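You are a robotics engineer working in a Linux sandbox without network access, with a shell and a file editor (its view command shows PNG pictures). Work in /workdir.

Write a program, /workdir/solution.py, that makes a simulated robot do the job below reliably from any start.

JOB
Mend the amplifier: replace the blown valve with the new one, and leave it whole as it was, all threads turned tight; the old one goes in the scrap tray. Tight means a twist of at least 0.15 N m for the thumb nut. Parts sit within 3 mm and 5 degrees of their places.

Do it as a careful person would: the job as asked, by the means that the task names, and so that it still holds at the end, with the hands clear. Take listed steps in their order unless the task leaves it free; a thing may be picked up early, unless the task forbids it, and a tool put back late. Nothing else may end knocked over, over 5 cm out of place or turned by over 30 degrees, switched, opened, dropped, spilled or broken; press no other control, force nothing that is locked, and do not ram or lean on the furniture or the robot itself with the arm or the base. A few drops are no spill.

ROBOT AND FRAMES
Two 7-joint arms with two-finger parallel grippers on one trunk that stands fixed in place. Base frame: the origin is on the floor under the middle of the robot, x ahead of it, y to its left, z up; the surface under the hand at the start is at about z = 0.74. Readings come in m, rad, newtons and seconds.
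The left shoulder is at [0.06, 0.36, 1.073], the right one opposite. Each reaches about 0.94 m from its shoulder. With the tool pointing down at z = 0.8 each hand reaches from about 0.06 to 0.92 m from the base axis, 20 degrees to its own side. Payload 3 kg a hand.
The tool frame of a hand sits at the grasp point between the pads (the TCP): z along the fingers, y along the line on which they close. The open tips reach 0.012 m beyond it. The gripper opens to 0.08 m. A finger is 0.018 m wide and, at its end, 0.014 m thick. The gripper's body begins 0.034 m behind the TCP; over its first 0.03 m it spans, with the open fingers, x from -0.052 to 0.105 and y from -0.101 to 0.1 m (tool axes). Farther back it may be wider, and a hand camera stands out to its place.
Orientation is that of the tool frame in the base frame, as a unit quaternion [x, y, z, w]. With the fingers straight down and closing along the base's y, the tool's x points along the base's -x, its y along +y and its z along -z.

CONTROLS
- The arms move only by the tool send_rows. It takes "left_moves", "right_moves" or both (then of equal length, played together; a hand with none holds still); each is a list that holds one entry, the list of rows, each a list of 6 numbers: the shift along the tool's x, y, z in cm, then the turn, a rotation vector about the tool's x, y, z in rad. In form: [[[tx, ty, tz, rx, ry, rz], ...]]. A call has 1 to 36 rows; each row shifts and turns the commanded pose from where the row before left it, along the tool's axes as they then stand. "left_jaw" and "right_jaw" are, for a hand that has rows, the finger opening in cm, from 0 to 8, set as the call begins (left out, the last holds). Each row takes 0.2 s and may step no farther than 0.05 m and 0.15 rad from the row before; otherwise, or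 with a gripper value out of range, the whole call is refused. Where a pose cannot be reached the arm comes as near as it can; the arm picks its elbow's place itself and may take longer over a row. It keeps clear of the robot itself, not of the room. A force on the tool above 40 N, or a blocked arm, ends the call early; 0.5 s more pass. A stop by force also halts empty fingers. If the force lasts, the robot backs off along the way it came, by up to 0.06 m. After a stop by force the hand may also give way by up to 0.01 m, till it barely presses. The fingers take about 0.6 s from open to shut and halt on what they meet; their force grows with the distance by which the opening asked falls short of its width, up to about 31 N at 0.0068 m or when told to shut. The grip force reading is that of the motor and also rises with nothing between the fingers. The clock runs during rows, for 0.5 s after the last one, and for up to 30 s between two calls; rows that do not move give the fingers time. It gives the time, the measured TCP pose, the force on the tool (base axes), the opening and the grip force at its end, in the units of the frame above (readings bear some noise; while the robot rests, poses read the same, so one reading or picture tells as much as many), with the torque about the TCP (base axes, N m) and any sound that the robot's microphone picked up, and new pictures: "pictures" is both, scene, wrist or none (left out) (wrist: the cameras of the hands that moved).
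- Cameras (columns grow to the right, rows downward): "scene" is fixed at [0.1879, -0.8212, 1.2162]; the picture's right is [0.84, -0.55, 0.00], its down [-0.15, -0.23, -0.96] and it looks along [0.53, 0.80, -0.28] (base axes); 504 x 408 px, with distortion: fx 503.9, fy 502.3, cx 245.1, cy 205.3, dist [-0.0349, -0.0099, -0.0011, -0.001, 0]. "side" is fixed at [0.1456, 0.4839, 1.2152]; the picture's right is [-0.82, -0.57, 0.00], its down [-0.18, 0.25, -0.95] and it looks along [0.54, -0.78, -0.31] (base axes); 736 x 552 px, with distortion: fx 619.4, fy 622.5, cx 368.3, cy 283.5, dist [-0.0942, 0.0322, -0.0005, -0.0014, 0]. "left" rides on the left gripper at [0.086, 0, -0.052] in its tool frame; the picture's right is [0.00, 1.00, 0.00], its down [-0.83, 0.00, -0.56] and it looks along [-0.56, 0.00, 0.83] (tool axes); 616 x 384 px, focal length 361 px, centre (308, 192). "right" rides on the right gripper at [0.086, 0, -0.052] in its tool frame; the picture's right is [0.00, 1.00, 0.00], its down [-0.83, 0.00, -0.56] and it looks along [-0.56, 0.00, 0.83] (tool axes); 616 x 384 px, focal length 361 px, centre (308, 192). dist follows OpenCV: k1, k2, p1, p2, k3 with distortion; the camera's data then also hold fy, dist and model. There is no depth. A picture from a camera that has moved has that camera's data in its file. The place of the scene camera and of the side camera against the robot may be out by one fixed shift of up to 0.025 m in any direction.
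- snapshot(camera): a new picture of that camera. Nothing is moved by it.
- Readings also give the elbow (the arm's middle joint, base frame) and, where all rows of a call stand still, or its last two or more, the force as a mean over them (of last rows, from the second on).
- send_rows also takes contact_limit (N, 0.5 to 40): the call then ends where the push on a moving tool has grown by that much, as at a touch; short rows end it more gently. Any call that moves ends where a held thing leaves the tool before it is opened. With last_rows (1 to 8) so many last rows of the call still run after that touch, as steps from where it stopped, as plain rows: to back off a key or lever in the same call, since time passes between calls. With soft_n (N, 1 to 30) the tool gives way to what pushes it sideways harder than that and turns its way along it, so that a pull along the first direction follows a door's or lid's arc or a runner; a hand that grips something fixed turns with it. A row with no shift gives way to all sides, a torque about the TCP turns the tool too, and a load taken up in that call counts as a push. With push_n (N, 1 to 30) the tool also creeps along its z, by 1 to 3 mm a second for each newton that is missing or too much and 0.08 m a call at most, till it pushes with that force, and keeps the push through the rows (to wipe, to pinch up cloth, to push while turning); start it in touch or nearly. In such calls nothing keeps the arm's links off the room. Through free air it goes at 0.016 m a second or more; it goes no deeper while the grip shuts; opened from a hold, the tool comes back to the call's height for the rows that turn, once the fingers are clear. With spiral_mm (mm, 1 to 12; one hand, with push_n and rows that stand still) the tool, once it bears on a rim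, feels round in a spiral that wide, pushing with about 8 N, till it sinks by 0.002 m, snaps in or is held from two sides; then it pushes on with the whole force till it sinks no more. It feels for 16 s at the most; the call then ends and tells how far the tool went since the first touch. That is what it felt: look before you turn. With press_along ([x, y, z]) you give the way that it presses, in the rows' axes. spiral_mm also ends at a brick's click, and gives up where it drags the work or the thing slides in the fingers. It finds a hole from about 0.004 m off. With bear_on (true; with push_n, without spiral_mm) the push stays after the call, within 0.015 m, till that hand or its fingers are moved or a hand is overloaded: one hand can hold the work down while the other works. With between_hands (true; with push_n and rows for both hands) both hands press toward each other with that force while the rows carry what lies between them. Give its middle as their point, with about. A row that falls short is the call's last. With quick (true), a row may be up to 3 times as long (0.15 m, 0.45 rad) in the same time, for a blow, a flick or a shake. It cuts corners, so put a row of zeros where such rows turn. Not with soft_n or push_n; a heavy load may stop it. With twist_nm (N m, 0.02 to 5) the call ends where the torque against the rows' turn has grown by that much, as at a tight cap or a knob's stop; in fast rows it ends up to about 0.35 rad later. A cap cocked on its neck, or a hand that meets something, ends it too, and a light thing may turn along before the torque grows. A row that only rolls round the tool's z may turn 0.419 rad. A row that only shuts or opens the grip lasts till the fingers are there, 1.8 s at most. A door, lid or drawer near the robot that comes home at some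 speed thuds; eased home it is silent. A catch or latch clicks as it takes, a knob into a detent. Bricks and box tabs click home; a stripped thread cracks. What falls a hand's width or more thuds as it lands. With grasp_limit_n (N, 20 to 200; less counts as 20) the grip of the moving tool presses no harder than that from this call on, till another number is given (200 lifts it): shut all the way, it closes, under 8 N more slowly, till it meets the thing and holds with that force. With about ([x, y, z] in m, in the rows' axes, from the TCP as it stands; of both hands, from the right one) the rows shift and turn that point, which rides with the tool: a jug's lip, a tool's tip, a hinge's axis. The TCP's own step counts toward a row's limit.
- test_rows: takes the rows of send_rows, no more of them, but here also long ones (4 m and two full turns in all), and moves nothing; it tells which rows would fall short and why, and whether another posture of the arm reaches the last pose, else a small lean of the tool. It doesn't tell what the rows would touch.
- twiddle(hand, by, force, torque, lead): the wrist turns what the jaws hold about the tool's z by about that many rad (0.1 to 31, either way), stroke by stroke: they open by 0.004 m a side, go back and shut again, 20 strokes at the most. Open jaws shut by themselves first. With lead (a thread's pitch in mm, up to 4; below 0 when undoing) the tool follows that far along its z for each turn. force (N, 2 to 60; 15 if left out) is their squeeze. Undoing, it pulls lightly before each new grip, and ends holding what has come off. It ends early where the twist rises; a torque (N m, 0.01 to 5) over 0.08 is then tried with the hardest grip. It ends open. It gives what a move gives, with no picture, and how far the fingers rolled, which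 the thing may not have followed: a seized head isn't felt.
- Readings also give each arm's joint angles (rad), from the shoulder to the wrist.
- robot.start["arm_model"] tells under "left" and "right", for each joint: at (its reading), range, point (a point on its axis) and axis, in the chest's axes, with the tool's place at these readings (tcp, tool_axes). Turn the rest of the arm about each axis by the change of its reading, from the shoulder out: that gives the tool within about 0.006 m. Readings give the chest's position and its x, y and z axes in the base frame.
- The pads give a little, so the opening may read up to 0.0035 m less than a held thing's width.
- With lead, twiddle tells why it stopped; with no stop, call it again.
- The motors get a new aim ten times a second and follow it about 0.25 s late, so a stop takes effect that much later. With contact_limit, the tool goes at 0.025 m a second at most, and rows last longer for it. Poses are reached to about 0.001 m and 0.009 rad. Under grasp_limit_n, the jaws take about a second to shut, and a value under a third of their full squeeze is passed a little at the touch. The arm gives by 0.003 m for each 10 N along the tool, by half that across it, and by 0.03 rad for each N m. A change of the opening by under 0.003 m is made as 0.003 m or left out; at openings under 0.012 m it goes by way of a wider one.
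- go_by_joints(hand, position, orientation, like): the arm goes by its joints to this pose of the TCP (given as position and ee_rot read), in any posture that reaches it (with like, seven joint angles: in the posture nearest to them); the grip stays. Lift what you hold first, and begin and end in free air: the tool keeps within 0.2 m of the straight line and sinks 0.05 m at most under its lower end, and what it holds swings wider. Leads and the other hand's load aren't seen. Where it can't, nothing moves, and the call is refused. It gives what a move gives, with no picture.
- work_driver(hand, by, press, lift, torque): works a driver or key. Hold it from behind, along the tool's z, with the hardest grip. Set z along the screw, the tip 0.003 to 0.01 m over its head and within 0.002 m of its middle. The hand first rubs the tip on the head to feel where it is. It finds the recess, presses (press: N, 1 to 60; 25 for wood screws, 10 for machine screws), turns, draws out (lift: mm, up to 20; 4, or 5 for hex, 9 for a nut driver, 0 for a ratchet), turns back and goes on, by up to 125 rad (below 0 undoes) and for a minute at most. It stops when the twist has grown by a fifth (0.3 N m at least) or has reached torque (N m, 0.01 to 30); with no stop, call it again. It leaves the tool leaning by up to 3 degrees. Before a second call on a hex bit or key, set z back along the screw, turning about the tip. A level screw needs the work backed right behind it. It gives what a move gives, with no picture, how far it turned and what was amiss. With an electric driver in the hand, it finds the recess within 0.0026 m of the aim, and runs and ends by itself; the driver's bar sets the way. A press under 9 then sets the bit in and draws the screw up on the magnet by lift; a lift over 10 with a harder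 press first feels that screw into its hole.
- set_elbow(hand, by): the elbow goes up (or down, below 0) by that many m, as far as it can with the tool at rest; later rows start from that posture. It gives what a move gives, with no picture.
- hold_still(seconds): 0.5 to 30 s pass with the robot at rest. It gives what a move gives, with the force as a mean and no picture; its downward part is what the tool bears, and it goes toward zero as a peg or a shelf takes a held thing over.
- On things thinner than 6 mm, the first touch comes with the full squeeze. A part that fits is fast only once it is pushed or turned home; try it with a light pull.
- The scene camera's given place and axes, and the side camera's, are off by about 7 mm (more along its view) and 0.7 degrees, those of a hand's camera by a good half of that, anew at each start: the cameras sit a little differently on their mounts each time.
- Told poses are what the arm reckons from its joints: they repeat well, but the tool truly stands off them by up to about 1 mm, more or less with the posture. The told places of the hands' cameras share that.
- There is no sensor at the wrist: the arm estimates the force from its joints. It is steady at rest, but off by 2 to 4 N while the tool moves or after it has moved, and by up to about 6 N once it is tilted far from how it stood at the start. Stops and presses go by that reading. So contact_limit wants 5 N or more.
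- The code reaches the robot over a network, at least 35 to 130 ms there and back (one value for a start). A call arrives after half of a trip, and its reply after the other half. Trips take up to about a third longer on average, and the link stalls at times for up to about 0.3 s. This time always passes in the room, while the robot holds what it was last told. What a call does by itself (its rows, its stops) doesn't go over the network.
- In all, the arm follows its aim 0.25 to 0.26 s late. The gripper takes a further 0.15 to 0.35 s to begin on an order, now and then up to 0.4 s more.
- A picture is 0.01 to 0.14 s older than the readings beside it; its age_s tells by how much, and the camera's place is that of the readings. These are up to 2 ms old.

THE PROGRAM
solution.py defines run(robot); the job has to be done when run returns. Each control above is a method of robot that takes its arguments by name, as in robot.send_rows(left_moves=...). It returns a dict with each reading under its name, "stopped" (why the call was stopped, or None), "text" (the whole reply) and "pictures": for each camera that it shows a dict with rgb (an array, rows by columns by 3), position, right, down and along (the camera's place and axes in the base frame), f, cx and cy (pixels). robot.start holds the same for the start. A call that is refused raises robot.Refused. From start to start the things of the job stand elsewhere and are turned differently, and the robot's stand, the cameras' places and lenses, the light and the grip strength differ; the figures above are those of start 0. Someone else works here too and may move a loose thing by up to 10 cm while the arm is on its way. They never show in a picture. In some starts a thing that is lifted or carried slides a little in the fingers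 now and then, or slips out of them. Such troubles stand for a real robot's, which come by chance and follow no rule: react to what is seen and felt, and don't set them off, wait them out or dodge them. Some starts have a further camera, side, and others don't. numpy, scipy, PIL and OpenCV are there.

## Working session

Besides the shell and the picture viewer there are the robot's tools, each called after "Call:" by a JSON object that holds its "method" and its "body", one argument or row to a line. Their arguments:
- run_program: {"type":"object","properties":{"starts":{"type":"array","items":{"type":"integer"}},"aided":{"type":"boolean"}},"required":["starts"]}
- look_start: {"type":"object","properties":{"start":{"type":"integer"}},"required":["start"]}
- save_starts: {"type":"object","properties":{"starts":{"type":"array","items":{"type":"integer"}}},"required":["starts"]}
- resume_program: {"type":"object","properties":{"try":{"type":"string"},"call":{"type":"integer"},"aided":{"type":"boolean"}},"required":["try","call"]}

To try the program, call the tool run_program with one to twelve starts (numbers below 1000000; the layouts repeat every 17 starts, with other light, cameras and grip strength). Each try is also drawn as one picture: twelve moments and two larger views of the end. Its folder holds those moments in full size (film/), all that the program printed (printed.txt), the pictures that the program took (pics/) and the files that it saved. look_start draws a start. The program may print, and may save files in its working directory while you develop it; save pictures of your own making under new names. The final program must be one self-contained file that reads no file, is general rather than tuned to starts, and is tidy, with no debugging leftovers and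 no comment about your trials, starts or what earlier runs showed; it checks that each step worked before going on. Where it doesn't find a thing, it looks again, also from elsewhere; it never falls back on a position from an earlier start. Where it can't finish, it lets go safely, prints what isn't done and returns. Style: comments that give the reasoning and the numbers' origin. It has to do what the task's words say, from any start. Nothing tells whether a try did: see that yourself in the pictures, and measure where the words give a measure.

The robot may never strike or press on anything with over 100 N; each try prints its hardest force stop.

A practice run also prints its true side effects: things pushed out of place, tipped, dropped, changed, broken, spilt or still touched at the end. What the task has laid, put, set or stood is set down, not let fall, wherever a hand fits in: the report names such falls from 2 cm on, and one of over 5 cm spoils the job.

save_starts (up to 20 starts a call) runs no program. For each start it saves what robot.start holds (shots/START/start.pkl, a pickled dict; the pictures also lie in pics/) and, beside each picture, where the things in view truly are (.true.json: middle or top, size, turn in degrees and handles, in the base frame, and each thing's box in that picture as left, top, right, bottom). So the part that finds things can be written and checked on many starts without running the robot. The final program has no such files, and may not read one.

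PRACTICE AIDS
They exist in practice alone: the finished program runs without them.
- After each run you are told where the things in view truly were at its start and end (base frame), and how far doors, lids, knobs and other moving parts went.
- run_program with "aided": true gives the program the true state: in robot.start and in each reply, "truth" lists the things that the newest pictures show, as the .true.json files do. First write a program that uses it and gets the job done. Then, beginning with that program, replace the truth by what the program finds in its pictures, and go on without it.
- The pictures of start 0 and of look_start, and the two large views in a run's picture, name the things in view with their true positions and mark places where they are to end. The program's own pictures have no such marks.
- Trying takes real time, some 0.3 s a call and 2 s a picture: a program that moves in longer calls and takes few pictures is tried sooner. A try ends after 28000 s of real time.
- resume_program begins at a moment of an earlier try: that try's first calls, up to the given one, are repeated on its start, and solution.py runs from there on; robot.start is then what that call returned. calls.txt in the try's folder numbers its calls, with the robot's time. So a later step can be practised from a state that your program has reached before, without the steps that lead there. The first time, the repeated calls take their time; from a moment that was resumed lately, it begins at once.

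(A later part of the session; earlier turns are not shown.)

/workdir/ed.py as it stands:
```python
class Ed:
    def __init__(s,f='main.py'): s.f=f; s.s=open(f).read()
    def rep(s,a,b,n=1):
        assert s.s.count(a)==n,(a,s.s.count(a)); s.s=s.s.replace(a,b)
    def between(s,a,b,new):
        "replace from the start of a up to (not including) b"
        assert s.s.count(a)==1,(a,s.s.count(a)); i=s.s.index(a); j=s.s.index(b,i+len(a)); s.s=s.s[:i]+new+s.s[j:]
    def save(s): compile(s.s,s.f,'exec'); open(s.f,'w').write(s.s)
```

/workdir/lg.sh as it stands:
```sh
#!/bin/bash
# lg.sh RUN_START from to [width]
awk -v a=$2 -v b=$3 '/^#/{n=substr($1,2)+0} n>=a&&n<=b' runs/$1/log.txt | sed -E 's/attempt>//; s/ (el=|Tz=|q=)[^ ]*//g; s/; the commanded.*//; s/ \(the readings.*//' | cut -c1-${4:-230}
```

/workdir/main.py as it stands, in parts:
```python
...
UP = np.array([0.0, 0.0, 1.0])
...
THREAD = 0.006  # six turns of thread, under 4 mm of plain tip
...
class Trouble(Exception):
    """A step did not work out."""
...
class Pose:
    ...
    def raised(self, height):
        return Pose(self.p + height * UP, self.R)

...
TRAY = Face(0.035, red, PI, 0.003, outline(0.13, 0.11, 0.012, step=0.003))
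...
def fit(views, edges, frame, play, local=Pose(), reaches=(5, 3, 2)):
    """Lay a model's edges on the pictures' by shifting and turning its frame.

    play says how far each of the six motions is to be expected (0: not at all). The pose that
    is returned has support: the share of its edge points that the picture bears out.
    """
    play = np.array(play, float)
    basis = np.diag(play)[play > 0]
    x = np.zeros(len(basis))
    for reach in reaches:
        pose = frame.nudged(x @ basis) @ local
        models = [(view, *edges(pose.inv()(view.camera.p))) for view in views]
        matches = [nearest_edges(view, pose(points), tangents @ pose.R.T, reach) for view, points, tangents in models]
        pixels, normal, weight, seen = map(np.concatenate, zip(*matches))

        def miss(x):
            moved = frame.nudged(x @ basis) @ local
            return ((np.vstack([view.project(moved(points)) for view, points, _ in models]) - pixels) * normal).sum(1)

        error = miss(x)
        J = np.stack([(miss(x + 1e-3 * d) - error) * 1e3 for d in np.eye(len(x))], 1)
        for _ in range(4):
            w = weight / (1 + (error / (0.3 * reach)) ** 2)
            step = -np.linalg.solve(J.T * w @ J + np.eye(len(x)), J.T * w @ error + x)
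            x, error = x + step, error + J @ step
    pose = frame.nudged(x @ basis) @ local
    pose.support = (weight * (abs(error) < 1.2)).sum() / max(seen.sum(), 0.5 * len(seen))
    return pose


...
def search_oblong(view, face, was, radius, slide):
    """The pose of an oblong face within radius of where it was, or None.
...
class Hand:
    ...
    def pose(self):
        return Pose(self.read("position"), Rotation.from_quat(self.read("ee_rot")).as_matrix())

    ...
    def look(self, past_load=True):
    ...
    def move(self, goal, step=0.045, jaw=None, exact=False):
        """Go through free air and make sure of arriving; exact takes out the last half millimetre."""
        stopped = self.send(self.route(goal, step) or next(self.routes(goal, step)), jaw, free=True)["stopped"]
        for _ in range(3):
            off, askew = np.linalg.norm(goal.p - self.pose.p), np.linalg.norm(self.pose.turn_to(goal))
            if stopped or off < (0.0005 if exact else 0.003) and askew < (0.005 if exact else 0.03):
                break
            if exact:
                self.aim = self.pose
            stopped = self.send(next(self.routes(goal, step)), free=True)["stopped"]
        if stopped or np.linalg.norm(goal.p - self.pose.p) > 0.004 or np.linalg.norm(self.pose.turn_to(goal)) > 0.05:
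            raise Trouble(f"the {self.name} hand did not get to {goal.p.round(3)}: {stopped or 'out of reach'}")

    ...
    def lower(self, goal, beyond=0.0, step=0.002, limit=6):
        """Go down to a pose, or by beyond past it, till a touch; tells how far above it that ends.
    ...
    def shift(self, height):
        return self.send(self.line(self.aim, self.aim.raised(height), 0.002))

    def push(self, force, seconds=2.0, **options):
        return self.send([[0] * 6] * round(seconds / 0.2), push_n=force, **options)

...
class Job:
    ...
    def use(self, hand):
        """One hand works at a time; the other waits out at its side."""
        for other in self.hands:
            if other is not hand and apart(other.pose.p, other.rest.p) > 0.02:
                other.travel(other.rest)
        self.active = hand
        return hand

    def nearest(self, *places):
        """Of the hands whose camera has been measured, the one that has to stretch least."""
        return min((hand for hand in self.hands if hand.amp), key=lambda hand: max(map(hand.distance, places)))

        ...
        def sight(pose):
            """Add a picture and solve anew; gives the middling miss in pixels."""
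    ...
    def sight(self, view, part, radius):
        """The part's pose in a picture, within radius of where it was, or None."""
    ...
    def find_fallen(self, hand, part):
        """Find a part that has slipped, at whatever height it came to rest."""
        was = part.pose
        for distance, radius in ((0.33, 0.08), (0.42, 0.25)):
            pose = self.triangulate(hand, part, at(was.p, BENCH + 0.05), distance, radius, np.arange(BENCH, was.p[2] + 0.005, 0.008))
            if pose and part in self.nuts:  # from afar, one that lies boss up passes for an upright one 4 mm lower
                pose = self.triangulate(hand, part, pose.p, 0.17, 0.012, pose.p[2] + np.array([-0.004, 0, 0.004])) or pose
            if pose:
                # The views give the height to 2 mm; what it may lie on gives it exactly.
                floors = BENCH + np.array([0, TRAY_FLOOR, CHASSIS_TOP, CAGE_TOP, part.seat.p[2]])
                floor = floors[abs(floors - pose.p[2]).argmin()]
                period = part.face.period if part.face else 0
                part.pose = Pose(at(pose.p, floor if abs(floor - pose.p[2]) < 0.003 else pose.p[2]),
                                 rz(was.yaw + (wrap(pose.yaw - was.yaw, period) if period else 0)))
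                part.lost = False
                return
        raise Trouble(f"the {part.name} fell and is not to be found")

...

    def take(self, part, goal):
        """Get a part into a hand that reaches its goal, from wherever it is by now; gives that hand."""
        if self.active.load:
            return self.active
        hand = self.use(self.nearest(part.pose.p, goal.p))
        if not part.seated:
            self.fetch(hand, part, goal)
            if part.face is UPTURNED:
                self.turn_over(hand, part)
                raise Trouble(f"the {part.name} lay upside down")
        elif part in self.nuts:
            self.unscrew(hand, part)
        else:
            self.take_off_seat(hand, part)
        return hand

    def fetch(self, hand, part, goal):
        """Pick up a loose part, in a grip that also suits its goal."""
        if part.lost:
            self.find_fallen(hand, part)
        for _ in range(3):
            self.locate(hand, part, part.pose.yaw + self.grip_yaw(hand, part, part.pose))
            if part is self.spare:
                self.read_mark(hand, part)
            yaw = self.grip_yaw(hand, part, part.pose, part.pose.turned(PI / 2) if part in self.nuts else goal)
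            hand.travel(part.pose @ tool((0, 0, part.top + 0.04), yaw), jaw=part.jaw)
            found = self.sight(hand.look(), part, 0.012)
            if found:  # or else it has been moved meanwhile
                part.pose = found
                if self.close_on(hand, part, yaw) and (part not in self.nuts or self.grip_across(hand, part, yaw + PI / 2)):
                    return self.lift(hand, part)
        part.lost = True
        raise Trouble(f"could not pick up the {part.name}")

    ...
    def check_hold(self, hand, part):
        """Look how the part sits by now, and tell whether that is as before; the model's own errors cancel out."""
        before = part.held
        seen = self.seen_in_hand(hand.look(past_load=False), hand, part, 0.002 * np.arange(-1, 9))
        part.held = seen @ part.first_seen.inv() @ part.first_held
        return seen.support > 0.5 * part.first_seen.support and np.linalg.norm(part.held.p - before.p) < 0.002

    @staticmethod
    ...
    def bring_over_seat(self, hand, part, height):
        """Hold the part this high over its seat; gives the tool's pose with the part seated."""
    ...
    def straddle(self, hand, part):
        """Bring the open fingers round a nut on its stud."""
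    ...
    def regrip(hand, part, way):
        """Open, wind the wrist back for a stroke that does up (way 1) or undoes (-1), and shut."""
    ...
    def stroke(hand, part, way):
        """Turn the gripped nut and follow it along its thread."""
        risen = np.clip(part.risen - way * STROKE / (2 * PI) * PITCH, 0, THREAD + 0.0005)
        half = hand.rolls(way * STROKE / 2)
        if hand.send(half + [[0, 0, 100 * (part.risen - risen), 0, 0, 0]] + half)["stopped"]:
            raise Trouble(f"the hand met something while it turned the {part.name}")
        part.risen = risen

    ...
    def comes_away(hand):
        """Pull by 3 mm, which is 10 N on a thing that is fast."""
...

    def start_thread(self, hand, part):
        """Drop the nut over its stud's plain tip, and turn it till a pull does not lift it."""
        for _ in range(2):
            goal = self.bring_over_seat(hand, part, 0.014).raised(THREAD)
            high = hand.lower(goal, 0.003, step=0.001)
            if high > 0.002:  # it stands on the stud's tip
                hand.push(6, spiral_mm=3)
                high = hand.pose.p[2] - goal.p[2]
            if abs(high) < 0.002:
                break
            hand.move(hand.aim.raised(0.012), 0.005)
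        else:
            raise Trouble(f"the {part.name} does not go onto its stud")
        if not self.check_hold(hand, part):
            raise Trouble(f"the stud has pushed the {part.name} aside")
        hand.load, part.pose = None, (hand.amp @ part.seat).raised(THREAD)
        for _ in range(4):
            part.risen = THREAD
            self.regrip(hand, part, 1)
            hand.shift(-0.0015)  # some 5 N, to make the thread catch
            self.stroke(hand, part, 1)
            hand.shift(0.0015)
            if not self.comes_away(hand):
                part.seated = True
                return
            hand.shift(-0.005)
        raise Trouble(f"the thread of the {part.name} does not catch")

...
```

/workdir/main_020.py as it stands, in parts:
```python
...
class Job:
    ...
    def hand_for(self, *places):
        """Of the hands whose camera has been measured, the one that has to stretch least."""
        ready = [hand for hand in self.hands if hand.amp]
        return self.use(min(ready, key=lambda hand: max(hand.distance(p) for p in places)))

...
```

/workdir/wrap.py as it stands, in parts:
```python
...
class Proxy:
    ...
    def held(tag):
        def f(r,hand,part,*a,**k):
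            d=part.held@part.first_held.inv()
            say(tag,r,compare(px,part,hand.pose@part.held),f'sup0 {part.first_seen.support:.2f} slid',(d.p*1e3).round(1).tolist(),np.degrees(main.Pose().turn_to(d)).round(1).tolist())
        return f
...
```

```bash
cd /workdir; cat > e6.py <<'E'
from ed import Ed
e=Ed()
e.rep("def search_oblong(view, face, was, radius, slide):","def search_oblong(view, face, was, radius, slide=0.096):")
e.rep("return search_oblong(view, part.face, was, radius, 0 if part is self.tray else 0.096)","return search_oblong(view, part.face, was, radius)")
e.rep("there = self.sight(hand.look(), self.tray, 0.012)","there = search_oblong(hand.look(), TRAY, self.tray.pose, 0.012, slide=0)  # too little shows for more")
e.save()
E
python3 e6.py; grep -n -E "TROUBLE" runs/030_start101/log.txt; n=$(grep -n -B12 "pushed the" runs/030_start101/log.txt | grep -o -m1 '#[0-9]*' | tr -d '#'); ./lg.sh 030_start101 $((n-4)) $((n+50)) 210
```

```text
575:    TROUBLE the stud has pushed the retainer's nut aside
578:    TROUBLE the retainer's nut slipped out of the fingers
#526 t=799 r do_up>start_thread>bring_over_seat>carry>travel>rise>move  p=[0.4999, -0.2108, 0.9737] yaw=2.097 q7=-1.77 F=[-0.8, -1.0, -0.6] o=0.0239 g=28.6 
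#529 t=801 r do_up>start_thread>bring_over_seat>carry>travel>move  p=[0.6563, -0.2465, 0.9732] yaw=0.981 q7=-0.81 F=[-1.4, -1.7, -0.3] o=0.0239 g=28.7 
#530 t=804 r do_up>start_thread>bring_over_seat>carry>travel>lower contact_limit=10 p=[0.6553, -0.2453, 0.9258] yaw=0.977 q7=-0.81 F=[-1.2, -2.6, 1.8] o=0.0239 g=29.2 
#531 t=804 r do_up>start_thread>bring_over_seat>carry>travel>move  p=[0.6554, -0.2453, 0.926] yaw=0.977 q7=-0.81 F=[-1.3, -2.6, 1.8] o=0.0239 g=29.1 
#532 t=804 PIC p058_right_bring_over_seat-check_hold.pkl
    CHECK True retainer's nut at [0.6558, -0.2452, 0.9196] yaw -64.2 tilt 0.3 ERR [-0.2, -0.2, 0.6] yaw -115.2 truetilt 0 sup0 0.84 slid [0.0, -0.3, 0.5] [-0.0, 0.3, 0.0]
#533 t=806 r do_up>start_thread>bring_over_seat>move  p=[0.6548, -0.2444, 0.915] yaw=0.977 q7=-0.80 F=[-0.4, -0.1, -0.4] o=0.0239 g=29.0 
#534 t=806 r do_up>start_thread>bring_over_seat>move  p=[0.6554, -0.2455, 0.9148] yaw=0.978 q7=-0.81 F=[-0.6, -2.7, 0.3] o=0.0239 g=29.4 
#535 t=807 r do_up>start_thread>bring_over_seat>move  p=[0.6546, -0.2448, 0.9159] yaw=0.968 q7=-0.79 F=[-1.5, -1.0, -1.4] o=0.0239 g=28.7 
#536 t=808 r do_up>start_thread>bring_over_seat>move  p=[0.6557, -0.2441, 0.9156] yaw=0.977 q7=-0.80 F=[-1.5, -0.8, 0.3] o=0.0239 g=28.9 
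#537 t=810 r do_up>start_thread>lower contact_limit=6 p=[0.6557, -0.2443, 0.9088] yaw=0.977 q7=-0.80 F=[-0.6, -1.0, 1.9] o=0.0237 g=28.7 stopped in row 9 (right hand): touch
#538 t=810 PIC p059_right_start_thread-check_hold.pkl
    CHECK False retainer's nut at [0.6558, -0.2442, 0.9002] yaw -64.2 tilt 0.3 ERR [0.8, 0.8, -0.8] yaw -107.2 truetilt 0 sup0 0.84 slid [0.2, -0.0, 2.6] [0.1, -0.1, 0.0]
    TROUBLE the stud has pushed the retainer's nut aside
#539 t=812 r back_off  p=[0.6552, -0.2448, 0.945] yaw=0.977 q7=-0.80 F=[0.0, 0.0, -1.5] o=0.0 g=21.0 stopped in row 5 (right hand): the held thing left the tool
    SLID retainer's nut #539 back_off z=0.945 d=[1.2, 0.1, 36.9] tilt -0->-0 o=0.0
    TROUBLE the retainer's nut slipped out of the fingers
#540 t=813 r back_off>grip jaw=4.0 p=[0.6554, -0.2448, 0.9449] yaw=0.977 q7=-0.80 F=[-0.6, -1.1, 0.0] o=0.04 g=0.1 
#541 t=815 r back_off  p=[0.6552, -0.245, 0.9945] yaw=0.977 q7=-0.80 F=[-0.3, -0.6, -2.0] o=0.04 g=0.0 
#542 t=816 r do_up>take>fetch>find_fallen>triangulate>views>watch>travel>rise>move  p=[0.655, -0.245, 1.0114] yaw=0.977 q7=-0.80 F=[-0.8, -1.4, 0.6] o=0.04 g=0.1 
#543 t=818 r do_up>take>fetch>find_fallen>triangulate>views>watch>travel>swing position=[0.600706109240718, -0.3255121766427238, 1.012210424103054] orientation=[-0.46902307387893805, 0.8831859125739904, 0.0, 0.
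#544 t=820 r do_up>take>fetch>find_fallen>triangulate>views>watch>travel>move jaw=8.0 p=[0.6, -0.326, 1.0123] yaw=0.978 q7=-0.92 F=[-0.3, 0.1, 0.5] o=0.08 g=0.0 
#545 t=820 PIC p060_right_views-watch.pkl
#546 t=822 r do_up>take>fetch>find_fallen>triangulate>views>watch>travel>swing position=[0.684726642458523, -0.3377321542696524, 1.012210424103054] orientation=[0.8064858999930953, -0.591253323975711, 0.0, 0.0]
#547 t=823 r do_up>take>fetch>find_fallen>triangulate>views>watch>travel>move jaw=8.0 p=[0.6845, -0.3379, 1.0122] yaw=1.877 q7=-1.75 F=[-1.3, 0.1, -0.6] o=0.08 g=0.0 
#548 t=823 PIC p061_right_views-watch.pkl
#549 t=826 r do_up>take>fetch>find_fallen>triangulate>views>watch>travel>swing position=[0.5580503455633328, -0.25210057210702397, 1.012210424103054] orientation=[-0.03817503562857534, 0.9992710676561976, 0.0, 
#550 t=827 r do_up>take>fetch>find_fallen>triangulate>views>watch>travel>move jaw=8.0 p=[0.5575, -0.2516, 1.0121] yaw=0.078 q7=0.13 F=[-1.3, 0.6, -0.1] o=0.08 g=0.1 
#551 t=827 PIC p062_right_views-watch.pkl
#552 t=831 r do_up>take>fetch>find_fallen>triangulate>views>watch>travel>swing position=[0.6498968782056522, -0.25221534247738886, 1.012] orientation=[-0.4687892916439112, 0.8833100248723547, 0.0, 0.0] like=[0.
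#553 t=832 r do_up>take>fetch>find_fallen>triangulate>views>watch>travel>move jaw=8.0 p=[0.6499, -0.252, 0.9832] yaw=0.977 q7=-0.69 F=[-1.5, -2.0, 1.6] o=0.08 g=0.1 
#554 t=832 PIC p063_right_views-watch.pkl
#555 t=833 r do_up>take>fetch>find_fallen>triangulate>views>watch>travel>rise>move  p=[0.6497, -0.2525, 1.0119] yaw=0.977 q7=-0.71 F=[-1.5, 0.1, -1.2] o=0.08 g=0.0 
#556 t=835 r do_up>take>fetch>find_fallen>triangulate>views>watch>travel>swing position=[0.6572837877163997, -0.25329369077457864, 1.012] orientation=[0.8063293760291316, -0.5914667677498637, 0.0, 0.0] like=[0.
#557 t=836 r do_up>take>fetch>find_fallen>triangulate>views>watch>travel>move jaw=8.0 p=[0.6568, -0.2532, 0.9838] yaw=1.876 q7=-1.60 F=[-0.9, -0.6, 0.5] o=0.08 g=0.1 
#558 t=836 PIC p064_right_views-watch.pkl
#559 t=836 r do_up>take>fetch>find_fallen>triangulate>views>watch>travel>rise>move  p=[0.6569, -0.2539, 1.012] yaw=1.876 q7=-1.61 F=[-0.5, -0.6, 0.4] o=0.08 g=0.1 
#560 t=840 r do_up>take>fetch>find_fallen>triangulate>views>watch>travel>swing position=[0.646149800858198, -0.24575866542783636, 1.012] orientation=[-0.037910542520315976, 0.9992811370009019, 0.0, 0.0] like=[0
#561 t=840 r do_up>take>fetch>find_fallen>triangulate>views>watch>travel>move jaw=8.0 p=[0.6461, -0.2457, 0.9839] yaw=0.076 q7=0.02 F=[-1.6, -0.4, 0.5] o=0.08 g=0.0 
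#562 t=840 PIC p065_right_views-watch.pkl
    FALLEN retainer's nut at [0.6546, -0.2452, 0.9009] yaw -64.2 tilt 0.0 ERR [-0.4, -0.2, -0.1] yaw -105.2 truetilt 0
#563 t=842 r do_up>take>fetch>locate>views>watch>travel>rise>move  p=[0.6463, -0.2457, 1.0126] yaw=0.076 q7=0.04 F=[-0.8, -0.5, -0.6] o=0.08 g=0.0 
#564 t=844 r do_up>take>fetch>locate>views>watch>travel>swing position=[0.5997468933791141, -0.32594289232472473, 1.1300666742349026] orientation=[-0.467855360950729, 0.8838050470718434, 0.0, 0.0] like=[0.06301
#565 t=844 r do_up>take>fetch>locate>views>watch>travel>move jaw=8.0 p=[0.6003, -0.3256, 1.1306] yaw=0.972 q7=-0.90 F=[-1.1, 0.9, -1.0] o=0.08 g=0.1 
#566 t=844 PIC p066_right_views-watch.pkl
    SIGHT retainer's nut at [0.6552, -0.245, 0.9009] yaw -0.0 tilt 0.0 ERR [0.2, 0.0, -0.1] yaw -41.0 truetilt 0
#567 t=847 r do_up>take>fetch>travel>swing position=[0.6551569573117332, -0.24496714900672004, 1.012] orientation=[0.0, 1.0, 0.0, 0.0] like=[0.19092723144546397, 0.2, 0, 1.8, 0, 1.5, 0.19092723144546409] p=[0.6
#568 t=848 r do_up>take>fetch>travel>move jaw=4.4 p=[0.6545, -0.2452, 0.9717] yaw=0.000 q7=0.08 F=[0.1, 1.0, -0.2] o=0.0439 g=0.1 
#569 t=850 r do_up>take>fetch>travel>lower contact_limit=10 p=[0.6542, -0.2446, 0.9476] yaw=0.000 q7=0.07 F=[-0.6, -1.2, 0.8] o=0.0439 g=0.1 
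#570 t=851 r do_up>take>fetch>travel>move jaw=4.4 p=[0.6541, -0.2446, 0.9478] yaw=0.000 q7=0.07 F=[-0.7, -1.2, 0.9] o=0.0439 g=0.0 
#571 t=851 PIC p067_right_take-fetch.pkl
    SIGHT retainer's nut at [0.655, -0.2448, 0.9009] yaw -0.0 tilt 0.0 ERR [-0.0, 0.2, -0.1] yaw -41.0 truetilt 0
#572 t=852 r do_up>take>fetch>close_on>move jaw=4.4 p=[0.6541, -0.2446, 0.9478] yaw=0.000 q7=0.07 F=[-0.7, -1.2, 0.8] o=0.0439 g=0.0 
#573 t=852 r do_up>take>fetch>close_on>move  p=[0.6555, -0.2446, 0.9477] yaw=-0.000 q7=0.07 F=[-2.6, -0.3, -0.1] o=0.0439 g=0.1 
#574 t=853 r do_up>take>fetch>close_on>move  p=[0.6556, -0.2445, 0.9478] yaw=0.000 q7=0.07 F=[-1.7, -1.5, -0.2] o=0.0439 g=0.1 
#575 t=854 r do_up>take>fetch>close_on>move  p=[0.6548, -0.2455, 0.948] yaw=0.000 q7=0.07 F=[-0.8, -0.4, -0.3] o=0.0439 g=0.0 
#576 t=856 r do_up>take>fetch>close_on>lower contact_limit=8 p=[0.6549, -0.2452, 0.9076] yaw=-0.000 q7=0.04 F=[-0.7, 0.6, 1.2] o=0.0439 g=0.1 
#577 t=857 r do_up>take>fetch>close_on>grip jaw=0 p=[0.6549, -0.2449, 0.9077] yaw=-0.000 q7=0.04 F=[-1.4, 1.4, 0.3] o=0.0237 g=28.6 
#578 t=858 r do_up>take>fetch>grip_across>release>grip jaw=4.4 p=[0.6549, -0.2453, 0.9076] yaw=-0.000 q7=0.04 F=[-0.7, 0.3, 0.3] o=0.0437 g=0.0 
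```

```bash
cd /workdir; ./lg.sh 030_start101 578 612 170 | grep -v ">move "; for d in runs/030_start* runs/026_start*; do grep -A1 "start_thread-check_hold" $d/log.txt | grep CHECK | sed -E "s/^ *CHECK //; s/ yaw \S+ tilt/ tilt/; s/ yaw \S+ truetilt/ tt/; s/at \[\S+ \S+ /z /" ; done | sort -k2,2 | cut -c1-150
```

```text
#578 t=858 r do_up>take>fetch>grip_across>release>grip jaw=4.4 p=[0.6549, -0.2453, 0.9076] yaw=-0.000 q7=0.04 F=[-0.7, 0.3, 0.3] o=0.0437 g=0.0 
#582 t=864 r do_up>take>fetch>grip_across>travel>swing position=[0.6549528453397527, -0.24487231224024963, 1.012] orientation=[-0.7071067811865475, 0.7071067811865477, 0.
#584 t=866 r do_up>take>fetch>grip_across>travel>lower contact_limit=10 p=[0.655, -0.2458, 0.9476] yaw=1.571 q7=-1.26 F=[0.0, 0.1, 1.4] o=0.0437 g=0.1 
#590 t=872 r do_up>take>fetch>grip_across>close_on>lower contact_limit=8 p=[0.6548, -0.2451, 0.9083] yaw=1.574 q7=-1.24 F=[-0.8, -1.7, 0.4] o=0.0437 g=0.0 
#591 t=874 r do_up>take>fetch>grip_across>close_on>grip jaw=0 p=[0.6553, -0.2451, 0.9086] yaw=1.571 q7=-1.23 F=[-0.3, -0.7, 3.9] o=0.0237 g=29.0 
#592 t=874 PIC p068_right_lift-note_hold.pkl
    HOLD retainer's nut at [0.6553, -0.2449, 0.901] yaw -0.0 tilt 0.0 ERR [0.3, 0.1, 0.0] yaw -42.0 truetilt 0 sup0 0.94
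#593 t=876 r do_up>take>fetch>lift  p=[0.6552, -0.2452, 0.9222] yaw=1.571 q7=-1.24 F=[-1.0, 0.3, -1.7] o=0.0237 g=29.0 
#599 t=882 r do_up>start_thread>bring_over_seat>carry>travel>lower contact_limit=10 p=[0.6555, -0.2447, 0.9271] yaw=0.974 q7=-0.68 F=[-1.3, -0.2, 0.6] o=0.0237 g=29.1 
#601 t=882 PIC p069_right_bring_over_seat-check_hold.pkl
    CHECK False retainer's nut at [0.6556, -0.2445, 0.9171] yaw -34.2 tilt 0.2 ERR [-0.4, -0.5, 0.1] yaw -45.2 truetilt 0 sup0 0.94 slid [-0.0, 0.0, 2.7] [-0.0, 0.3, 0.0]
#603 t=886 r do_up>start_thread>lower contact_limit=6 p=[0.6552, -0.2448, 0.9117] yaw=0.974 q7=-0.67 F=[-0.7, 0.9, 0.4] o=0.0237 g=29.4 stopped in row 10 (right hand): to
#604 t=886 PIC p070_right_start_thread-check_hold.pkl
    CHECK True retainer's nut at [0.6555, -0.2448, 0.9009] yaw -34.2 tilt 0.1 ERR [0.5, 0.2, -0.1] yaw -45.2 truetilt 0 sup0 0.94 slid [0.0, -0.3, 3.2] [-0.0, 0.2, 0.0]
#605 t=888 r do_up>start_thread>regrip>grip jaw=3.7 p=[0.6552, -0.2448, 0.9117] yaw=0.974 q7=-0.67 F=[-0.7, 0.8, 0.3] o=0.0366 g=0.0 
#606 t=888 r do_up>start_thread>regrip  p=[0.6554, -0.2448, 0.9074] yaw=0.974 q7=-0.67 F=[-1.0, 0.0, 0.6] o=0.0366 g=0.1 
#607 t=890 r do_up>start_thread>regrip  p=[0.6556, -0.2443, 0.9078] yaw=-2.836 q7=-2.96 F=[0.3, -0.5, -0.7] o=0.0366 g=0.0 
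#608 t=892 r do_up>start_thread>regrip>grip jaw=0 p=[0.6557, -0.2446, 0.9086] yaw=-2.841 q7=-2.96 F=[-2.2, -1.4, -0.4] o=0.0239 g=29.2 
#609 t=892 r do_up>start_thread>shift  p=[0.6557, -0.2446, 0.9086] yaw=-2.841 q7=-2.96 F=[-3.5, -2.1, 3.8] o=0.0239 g=29.0 
#610 t=896 r do_up>start_thread>stroke  p=[0.6554, -0.2445, 0.9074] yaw=-1.261 q7=1.43 F=[-0.3, -1.4, 2.7] o=0.0239 g=29.3 
    NUT [0.655, -0.245, 0.9] 11.0 0
#611 t=896 r do_up>start_thread>shift  p=[0.6554, -0.2445, 0.9074] yaw=-1.261 q7=1.43 F=[0.1, -1.0, 1.3] o=0.0239 g=28.9 
#612 t=898 r do_up>start_thread>comes_away>shift  p=[0.6554, -0.2445, 0.9074] yaw=-1.261 q7=1.43 F=[1.5, -0.4, -5.9] o=0.0239 g=29.1 
True left cage nut z 0.9279] tilt 0.1 ERR [0.2, -0.6, -0.1] tt 0 sup0 0.97 slid [0.0, -0.8, 1.0] [0.0, -0.7, 0.0]
True left cage nut z 0.9279] tilt 0.5 ERR [0.5, -0.2, -0.1] tt 0 sup0 0.67 slid [0.0, -0.8, 0.3] [-0.4, -0.8, 0.0]
True left cage nut z 0.9281] tilt 0.4 ERR [0.7, -0.6, 0.1] tt 0 sup0 0.59 slid [0.0, -0.6, 0.0] [-0.3, 0.8, 0.0]
True left cage nut z 0.9282] tilt 0.2 ERR [-0.4, 0.3, 0.2] tt 0 sup0 0.99 slid [-0.1, -0.2, 0.1] [-0.2, 0.1, -0.0]
True left cage nut z 0.9282] tilt 0.2 ERR [0.3, 0.2, 0.2] tt 0 sup0 0.94 slid [-0.0, 0.1, 0.1] [-0.1, -0.1, 0.0]
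True left cage nut z 0.9282] tilt 0.3 ERR [-0.1, -0.6, 0.2] tt 0 sup0 0.94 slid [0.0, -0.3, 0.2] [0.3, -0.1, -0.0]
True left cage nut z 0.9282] tilt 0.3 ERR [-0.8, 0.1, 0.2] tt 0 sup0 0.97 slid [0.3, -0.3, 0.5] [-0.1, -0.6, 0.0]
True left cage nut z 0.9282] tilt 0.3 ERR [0.1, 0.5, 0.2] tt 0 sup0 0.85 slid [0.0, 0.3, 0.1] [0.1, -0.1, 0.0]
True left cage nut z 0.9282] tilt 0.5 ERR [0.0, 0.3, 0.2] tt 0 sup0 0.98 slid [0.2, 0.1, 0.5] [0.1, -0.3, -0.0]
True left cage nut z 0.9282] tilt 0.5 ERR [1.4, -0.2, -3.8] tt 179 sup0 0.54 slid [0.0, -0.9, 0.6] [0.6, -0.9, 0.0]
True left cage nut z 0.9284] tilt 0.1 ERR [0.1, 0.5, 0.4] tt 0 sup0 0.92 slid [0.0, 0.4, 0.0] [0.1, -0.2, -0.0]
True left cage nut z 0.9284] tilt 0.2 ERR [0.4, -0.4, 0.4] tt 0 sup0 0.99 slid [-0.0, 0.3, 0.1] [-0.0, -0.0, -0.0]
True left cage nut z 0.9284] tilt 0.3 ERR [-0.0, 0.6, 0.4] tt 0 sup0 0.93 slid [0.1, 0.1, 0.2] [-0.1, 0.2, 0.0]
True left cage nut z 0.9285] tilt 0.1 ERR [-1.4, -0.2, 0.5] tt 0 sup0 1.00 slid [0.2, 1.3, 0.8] [-0.0, -0.0, 0.0]
True left cage nut z 0.9286] tilt 0.2 ERR [0.7, -0.7, 0.6] tt 0 sup0 0.87 slid [0.0, -0.2, 0.8] [0.1, -0.2, -0.0]
True left cage nut z 0.9286] tilt 0.4 ERR [0.4, 0.1, 0.6] tt 0 sup0 0.93 slid [-0.0, 0.6, -0.1] [0.0, -0.7, -0.0]
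True left cage nut z 0.9286] tilt 0.6 ERR [0.4, 0.3, 0.6] tt 0 sup0 0.92 slid [-0.0, 0.1, 0.3] [-0.5, 0.4, 0.0]
True left cage nut z 0.9287] tilt 0.2 ERR [0.1, 0.2, 0.7] tt 0 sup0 0.95 slid [0.0, 0.4, -0.3] [0.2, 0.3, -0.0]
True left cage nut z 0.928] tilt 0.3 ERR [0.1, -0.5, 0.0] tt 0 sup0 0.86 slid [0.1, -0.6, 1.1] [-0.2, -0.3, -0.0]
True left cage nut z 0.928] tilt 0.4 ERR [0.5, 0.2, -0.0] tt 0 sup0 0.96 slid [0.1, -0.2, 0.9] [0.2, -0.8, 0.0]
True left cage nut z 0.928] tilt 0.9 ERR [0.0, -0.6, -0.0] tt 0 sup0 0.93 slid [0.0, 0.1, 0.1] [-0.1, -1.1, 0.0]
False retainer's nut z 0.9002] tilt 0.3 ERR [0.8, 0.8, -0.8] tt 0 sup0 0.84 slid [0.2, -0.0, 2.6] [0.1, -0.1, 0.0]
False retainer's nut z 0.9009] tilt 0.2 ERR [0.2, -0.6, -0.1] tt 0 sup0 0.98 slid [-0.0, 0.3, 1.5] [0.1, 0.4, 0.0]
True retainer's nut z 0.9005] tilt 0.5 ERR [0.7, -0.1, -0.5] tt 0 sup0 1.00 slid [0.1, -0.1, 5.1] [0.3, -0.3, -0.0]
True retainer's nut z 0.9007] tilt 0.4 ERR [0.9, -1.2, -0.3] tt 0 sup0 0.99 slid [0.1, 0.6, 0.9] [-0.2, -0.5, -0.0]
True retainer's nut z 0.9008] tilt 0.6 ERR [0.1, 0.6, -0.2] tt 0 sup0 1.00 slid [0.0, 0.4, 0.5] [0.5, -0.1, -0.0]
True retainer's nut z 0.9009] tilt 0.1 ERR [0.5, 0.2, -0.1] tt 0 sup0 0.94 slid [0.0, -0.3, 3.2] [-0.0, 0.2, 0.0]
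True retainer's nut z 0.9011] tilt 0.2 ERR [0.3, 0.2, 0.1] tt 0 sup0 0.89 slid [0.1, 0.7, 1.2] [-0.1, -0.1, -0.0]
True retainer's nut z 0.9011] tilt 0.5 ERR [0.8, -1.1, 0.1] tt 0 sup0 0.99 slid [0.0, -0.9, 0.8] [-0.1, 0.0, -0.0]
True retainer's nut z 0.9011] tilt 0.6 ERR [0.4, -0.5, 0.1] tt 0 sup0 0.87 slid [0.1, -0.4, 0.7] [-0.3, -0.4, 0.0]
True retainer's nut z 0.9012] tilt 0.3 ERR [0.1, -0.5, 0.2] tt 0 sup0 0.95 slid [-0.2, 0.3, 3.2] [-0.1, 0.7, 0.0]
True retainer's nut z 0.9012] tilt 0.4 ERR [0.1, 0.6, 0.2] tt 0 sup0 0.98 slid [0.1, 0.6, 0.2] [-0.1, -0.5, -0.0]
True retainer's nut z 0.9012] tilt 0.5 ERR [-1.2, 0.4, 0.2] tt 0 sup0 1.00 slid [0.1, 1.1, 1.1] [-0.0, -0.3, 0.0]
True retainer's nut z 0.9012] tilt 0.7 ERR [0.8, -0.2, 0.2] tt 0 sup0 0.67 slid [-0.2, -0.3, -0.0] [0.1, -1.3, -0.0]
True retainer's nut z 0.9013] tilt 0.2 ERR [-0.2, -0.1, 0.3] tt 0 sup0 0.92 slid [-0.0, -0.1, -0.0] [0.2, -0.0, -0.0]
True retainer's nut z 0.9013] tilt 1.2 ERR [-0.6, 0.8, 0.3] tt 0 sup0 0.94 slid [-0.1, 0.8, 0.0] [-0.7, 1.1, 0.0]
True retainer's nut z 0.9014] tilt 0.2 ERR [-0.2, 0.1, 0.4] tt 0 sup0 0.99 slid [-0.1, -0.4, -0.6] [-0.2, -0.0, -0.0]
True retainer's nut z 0.9015] tilt 0.1 ERR [0.3, 1.0, 0.5] tt 0 sup0 0.92 slid [0.1, 0.3, 0.4] [-0.2, -0.1, 0.0]
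True retainer's nut z 0.9016] tilt 0.3 ERR [0.4, -0.1, 0.6] tt 0 sup0 0.82 slid [-0.0, 0.7, 0.0] [-0.3, -0.8, 0.0]
True retainer's nut z 0.9016] tilt 0.3 ERR [0.4, 0.6, 0.6] tt 0 sup0 0.98 slid [-0.0, 0.3, -0.5] [-0.1, -0.2, 0.0]
True retainer's nut z 0.9016] tilt 0.8 ERR [0.4, 0.4, 0.6] tt 0 sup0 0.91 slid [-0.0, 0.5, 0.5] [-1.0, 0.2, 0.0]
True retainer's nut z 0.9018] tilt 0.4 ERR [-0.6, 0.4, 0.8] tt 0 sup0 0.87 slid [0.0, -0.7, -0.5] [0.0, 0.3, 0.0]
True retainer's nut z 0.901] tilt 0.3 ERR [0.7, -0.3, -0.0] tt 0 sup0 0.71 slid [0.0, -0.5, 0.5] [-0.2, -0.6, 0.0]
True retainer's nut z 0.901] tilt 0.7 ERR [-0.1, 1.3, -0.0] tt 0 sup0 0.96 slid [0.2, 0.4, 0.9] [-0.1, -0.6, 0.0]
True retainer's nut z 0.9025] tilt 0.9 ERR [-0.9, 0.6, 0.5] tt 1 sup0 0.90 slid [-0.1, 0.8, 0.4] [0.1, -0.7, 0.0]
True right cage nut z 0.9257] tilt 3.1 ERR [0.6, -1.3, -6.3] tt 16 sup0 0.28 slid [0.5, -0.2, 10.5] [-0.2, -12.3, -0.0]
True right cage nut z 0.9275] tilt 0.3 ERR [0.1, -0.4, -0.5] tt 0 sup0 0.83 slid [-0.0, -0.6, 0.8] [0.5, -0.1, -0.0]
True right cage nut z 0.9276] tilt 0.3 ERR [1.5, -0.1, -0.4] tt 0 sup0 0.67 slid [-0.1, -0.9, 0.6] [0.5, -0.3, -0.0]
True right cage nut z 0.9276] tilt 0.6 ERR [-0.6, -0.5, -0.4] tt 0 sup0 0.89 slid [0.0, -0.3, 0.6] [0.2, -1.1, 0.0]
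True right cage nut z 0.9277] tilt 0.5 ERR [0.7, -0.7, -0.3] tt 0 sup0 0.97 slid [0.0, -0.5, 0.9] [-0.1, -0.5, 0.0]
True right cage nut z 0.9277] tilt 0.5 ERR [0.9, -0.6, -0.3] tt 0 sup0 0.89 slid [0.0, -0.4, 0.4] [0.0, -0.5, 0.0]
True right cage nut z 0.9278] tilt 0.2 ERR [0.0, 0.3, -0.2] tt 0 sup0 0.88 slid [-0.2, -0.2, 0.1] [0.0, 0.2, 0.0]
True right cage nut z 0.9279] tilt 0.4 ERR [0.2, -0.5, -0.1] tt 0 sup0 0.88 slid [-0.0, 0.3, 0.5] [-0.4, 0.2, 0.0]
True right cage nut z 0.9281] tilt 0.1 ERR [-0.1, 0.4, 0.1] tt 0 sup0 0.86 slid [0.1, 0.1, 0.5] [-0.1, -0.6, -0.0]
True right cage nut z 0.9282] tilt 0.3 ERR [0.3, -0.2, 0.2] tt 0 sup0 0.98 slid [0.1, -0.3, 0.2] [-0.1, -0.6, -0.0]
True right cage nut z 0.9283] tilt 0.3 ERR [0.1, -0.6, 0.3] tt 0 sup0 0.88 slid [0.0, 0.1, 0.4] [0.2, -0.2, -0.0]
True right cage nut z 0.9284] tilt 0.1 ERR [-0.2, 0.3, 0.4] tt 0 sup0 0.92 slid [0.1, 0.4, 0.3] [0.2, -0.3, 0.0]
True right cage nut z 0.9284] tilt 0.3 ERR [0.7, 0.5, 0.4] tt 0 sup0 0.94 slid [0.1, 0.6, 0.1] [-0.4, -0.1, 0.0]
True right cage nut z 0.9284] tilt 1.1 ERR [-0.4, 0.5, 0.4] tt 0 sup0 0.95 slid [0.1, 0.3, 0.7] [-0.1, -0.7, 0.0]
True right cage nut z 0.9285] tilt 0.3 ERR [-1.2, -0.1, 0.5] tt 0 sup0 0.92 slid [0.2, 0.7, 0.8] [-0.2, -0.4, 0.0]
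True right cage nut z 0.9285] tilt 0.5 ERR [0.1, -0.1, 0.5] tt 0 sup0 0.88 slid [-0.0, 0.7, -0.2] [-0.3, 0.9, 0.0]
True right cage nut z 0.9287] tilt 0.3 ERR [-0.1, 0.3, 0.7] tt 0 sup0 0.97 slid [0.1, 0.3, 0.4] [0.0, -0.7, -0.0]
True right cage nut z 0.9288] tilt 0.2 ERR [0.6, -1.1, 0.8] tt 0 sup0 0.59 slid [-0.0, -0.4, -0.2] [-0.0, 0.1, 0.0]
True right cage nut z 0.9288] tilt 0.9 ERR [-1.0, 0.2, 0.8] tt 0 sup0 0.99 slid [0.2, 0.7, 0.8] [-0.1, -1.2, 0.0]
True right cage nut z 0.9289] tilt 0.1 ERR [-0.8, 0.2, 0.9] tt 1 sup0 0.73 slid [0.0, 0.8, 0.8] [0.0, -0.4, 0.0]
True right cage nut z 0.9291] tilt 0.4 ERR [-0.7, -0.5, 1.1] tt 0 sup0 0.65 slid [0.0, 0.1, 0.3] [-0.0, 0.4, 0.0]
```

```bash
cd /workdir; cat > e6.py <<'E'
from ed import Ed
e=Ed()
e.rep('''        """Look how the part sits by now, and tell whether that is as before; the model's own errors cancel out."""
        before = part.held
''','''        """Look how the part sits by now, and tell whether that is plain; the model's own errors cancel out."""
''')
e.rep(" and np.linalg.norm(part.held.p - before.p) < 0.002\n","\n")
e.between("    def take(self, part, goal):","        if not part.seated:\n            self.fetch",'''    def hand_for(self, part, goal):
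        """The hand that holds a part, or else the one that best reaches it and its goal."""
        if self.active.load:
            return self.active
        if part.lost:
            self.find_fallen(self.use(self.nearest(part.pose.p, goal.p)), part)
        return self.use(self.nearest(part.pose.p, goal.p))

    def take(self, part, goal):
        """Get a part into a hand, from wherever it is by now; gives that hand."""
        hand = self.hand_for(part, goal)
        if hand.load:
            return hand
''')
e.rep('''        if part.lost:
            self.find_fallen(hand, part)
        for _ in range(3):
''','''        for _ in range(3):
''')
e.rep('''                part.lost = False
                return
''','''                # A nut that has dropped over its stud may have caught the thread.
                part.seated = part in self.nuts and np.linalg.norm(hand.amp(part.seat(THREAD * UP)) - pose.p) < 0.004
                part.lost, part.risen = False, THREAD
                return
''')
e.between("    def start_thread(self, hand, part):","        for _ in range(4):\n            # The rest",'''    def put_on_stud(self, hand, part):
        """Bring the nut down over its stud's plain tip, till it rests on the thread."""
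        rest = (hand.amp @ part.seat).raised(THREAD)
        for _ in range(2):
            goal = self.bring_over_seat(hand, part, 0.014).raised(THREAD)
            high = hand.lower(goal, 0.003, step=0.001)
            if high > 0.002:  # it stands on the stud's tip
                hand.push(6, spiral_mm=3)
                high = hand.pose.p[2] - goal.p[2]
            if abs(high) < 0.002:
                break
            hand.move(hand.aim.raised(0.012), 0.005)
        else:
            raise Trouble(f"the {part.name} does not go onto its stud")
        if not self.check_hold(hand, part) or abs(hand.pose(part.held.p)[2] - rest.p[2]) > 0.002:
            raise Trouble(f"the stud has pushed the {part.name} aside")
        hand.load, part.pose, part.seated, part.risen = None, rest, True, THREAD

    def start_thread(self, hand, part):
        """Turn the nut till a pull does not lift it."""
        for _ in range(4):
            self.regrip(hand, part, 1)
            hand.shift(-0.0015)  # some 5 N, to make the thread catch
            self.stroke(hand, part, 1)
            hand.shift(0.0015)
            if not self.comes_away(hand):
                return
            hand.shift(-0.005)
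            part.risen = THREAD
        part.seated = False  # it is to be taken up and put on anew
        raise Trouble(f"the thread of the {part.name} does not catch")

    def do_up(self, part):
        seat = self.amp @ part.seat
        hand = self.hand_for(part, seat)
        if part.seated:
            self.straddle(hand, part)
        else:
            self.put_on_stud(self.take(part, seat), part)
        if part.risen >= THREAD:
            self.start_thread(hand, part)
''')
e.save()
E
python3 e6.py; for f in runs/02[0-9]_*/log.txt runs/030*/log.txt; do grep -B3 -E "TROUBLE.*slipped" $f | grep -E "^#" | sed -E 's/attempt>//; s/ yaw=.*//' | tail -n +1 | awk -v f=${f:5:12} '{l=$0} /./{print f, l}' | grep -v PIC | tail -3 | cut -c1-150 ; grep FALLEN $f | sed "s/^/  ${f:5:12}/" | cut -c1-150; done | grep -E "FALLEN" ; grep -h -E "left the tool" runs/02[0-9]_*/log.txt runs/030*/log.txt | sed -E 's/attempt>//; s/ yaw=.*stopped/ stopped/' | cut -c1-160
```

```text
  030_start101    FALLEN retainer's nut at [0.6546, -0.2452, 0.9009] yaw -64.2 tilt 0.0 ERR [-0.4, -0.2, -0.1] yaw -105.2 truetilt 0
  030_start102    FALLEN retainer at [0.5494, 0.1393, 0.744] yaw -0.1 tilt 0.0 ERR [-0.6, 0.3, 0.0] yaw -0.1 truetilt 0
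  030_start107    FALLEN cage at [0.6566, 0.0058, 0.8645] yaw -0.6 tilt 0.0 ERR [0.6, -0.2, 0.5] yaw 0.4 truetilt 0
  030_start108    FALLEN left cage nut at [0.6446, 0.2979, 0.7434] yaw 0.0 tilt 0.0 ERR [-0.4, -1.1, -3.6] yaw 104.0 truetilt 180
  030_start111    FALLEN left cage nut at [0.5994, -0.1799, 0.747] yaw -122.4 tilt 0.0 ERR [-0.6, 0.1, 0.0] yaw 103.6 truetilt 0
  030_start111    FALLEN retainer's nut at [0.6007, 0.087, 0.747] yaw -114.5 tilt 0.0 ERR [-0.3, -0.0, 0.0] yaw 74.5 truetilt 0
  030_start111    FALLEN retainer at [0.5611, 0.151, 0.744] yaw 89.1 tilt 0.0 ERR [0.1, -0.0, 0.0] yaw 0.1 truetilt 0
#625 t=901 r do_up_nut>carry>screw_on>bring_over_seat>travel>move  p=[0.4146, 0.2701, 0.8548] stopped in row 3 (right hand): the held thing left the tool; the c
#266 t=353 l put_aside>take>take_off_seat>lift>move  p=[0.6566, 0.0052, 0.987] stopped in row 3 (left hand): the held thing left the tool; the commanded pose is
#378 t=513 l put_aside>set_down>carry>travel>move  p=[0.6565, 0.0052, 0.9254] stopped in row 1 (left hand): the held thing left the tool; the commanded pose is 
#700 t=974 r do_up>start_thread>bring_over_seat>carry>travel>move  p=[0.4876, -0.1604, 0.9738] stopped in row 5 (right hand): the held thing left the tool; the 
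roll 974.1 [([0.488, -0.159, 0.747], 4, 95.0)] 0.0 27.2 stopped in row 1 (right hand): the held thing left the tool; the commanded pose is now the measured one 
#300 t=434 l put_aside>take>take_off_seat>lift>move  p=[0.6562, 0.0051, 0.9849] stopped in row 3 (left hand): the held thing left the tool; the commanded pose i
#806 t=1266 r do_up>start_thread>bring_over_seat>carry>travel>move  p=[0.5075, 0.1639, 0.9734] stopped in row 6 (right hand): the held thing left the tool; the 
#604 t=900 l back_off  p=[0.706, 0.0546, 0.9464] stopped in row 5 (left hand): the held thing left the tool; the commanded pose is now the measured one
#239 t=361 r put_aside>set_down>carry>travel>lower contact_limit=10 p=[0.5004, 0.2708, 1.0629] stopped in row 5 (right hand): the held thing left the tool; the 
#383 t=556 r put_aside>set_down>carry>travel>lower contact_limit=10 p=[0.4895, 0.1098, 0.9445] stopped in row 3 (right hand): the held thing left the tool; the 
#539 t=812 r back_off  p=[0.6552, -0.2448, 0.945] stopped in row 5 (right hand): the held thing left the tool; the commanded pose is now the measured one
#481 t=721 r put_back>bring_over_seat>carry>travel>rise>move  p=[0.549, 0.1403, 0.9696] stopped in row 7 (right hand): the held thing left the tool; the command
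#297 t=445 l put_aside>take>take_off_seat>lift>move  p=[0.656, 0.0056, 0.9931] stopped in row 4 (left hand): the held thing left the tool; the commanded pose is
#854 t=1266 l do_up>start_thread>bring_over_seat>carry>travel>rise>move  p=[0.5921, 0.2791, 0.9003] stopped in row 5 (left hand): the held thing left the tool; 
#218 t=355 r put_aside>set_down>carry>travel>lower contact_limit=10 p=[0.6006, -0.18, 0.8115] stopped in row 18 (right hand): the held thing left the tool; the 
#396 t=625 r put_aside>set_down>lower contact_limit=6 p=[0.6013, 0.0899, 0.7695] stopped in row 1 (right hand): the held thing left the tool; the commanded pose
#657 t=984 r put_back>bring_over_seat>carry>travel>rise>move  p=[0.5611, 0.148, 0.8769] stopped in row 4 (right hand): the held thing left the tool; the commandsed: -e expression #1, char 18: unknown option to 's'
sed: -e expression #1, char 18: unknown option to 's'
sed: -e expression #1, char 19: unknown option to 's'
sed: -e expression #1, char 18: unknown option to 's'
sed: -e expression #1, char 18: unknown option to 's'
sed: -e expression #1, char 18: unknown option to 's'
sed: -e expression #1, char 18: unknown option to 's'
sed: -e expression #1, char 18: unknown option to 's'
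sed: -e expression #1, char 18: unknown option to 's'
sed: -e expression #1, char 18: unknown option to 's'
sed: -e expression #1, char 18: unknown option to 's'
sed: -e expression #1, char 18: unknown option to 's'
sed: -e expression #1, char 19: unknown option to 's'
sed: -e expression #1, char 19: unknown option to 's'
sed: -e expression #1, char 18: unknown option to 's'
sed: -e expression #1, char 18: unknown option to 's'
sed: -e expression #1, char 18: unknown option to 's'
sed: -e expression #1, char 18: unknown option to 's'
sed: -e expression #1, char 18: unknown option to 's'
sed: -e expression #1, char 19: unknown option to 's'
sed: -e expression #1, char 18: unknown option to 's'
sed: -e expression #1, char 19: unknown option to 's'
sed: -e expression #1, char 19: unknown option to 's'
sed: -e expression #1, char 19: unknown option to 's'
sed: -e expression #1, char 19: unknown option to 's'
sed: -e expression #1, char 19: unknown option to 's'
sed: -e expression #1, char 19: unknown option to 's'
sed: -e expression #1, char 18: unknown option to 's'
sed: -e expression #1, char 18: unknown option to 's'
sed: -e expression #1, char 18: unknown option to 's'
sed: -e expression #1, char 18: unknown option to 's'
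sed: -e expression #1, char 18: unknown option to 's'
sed: -e expression #1, char 19: unknown option to 's'
sed: -e expression #1, char 19: unknown option to 's'
```

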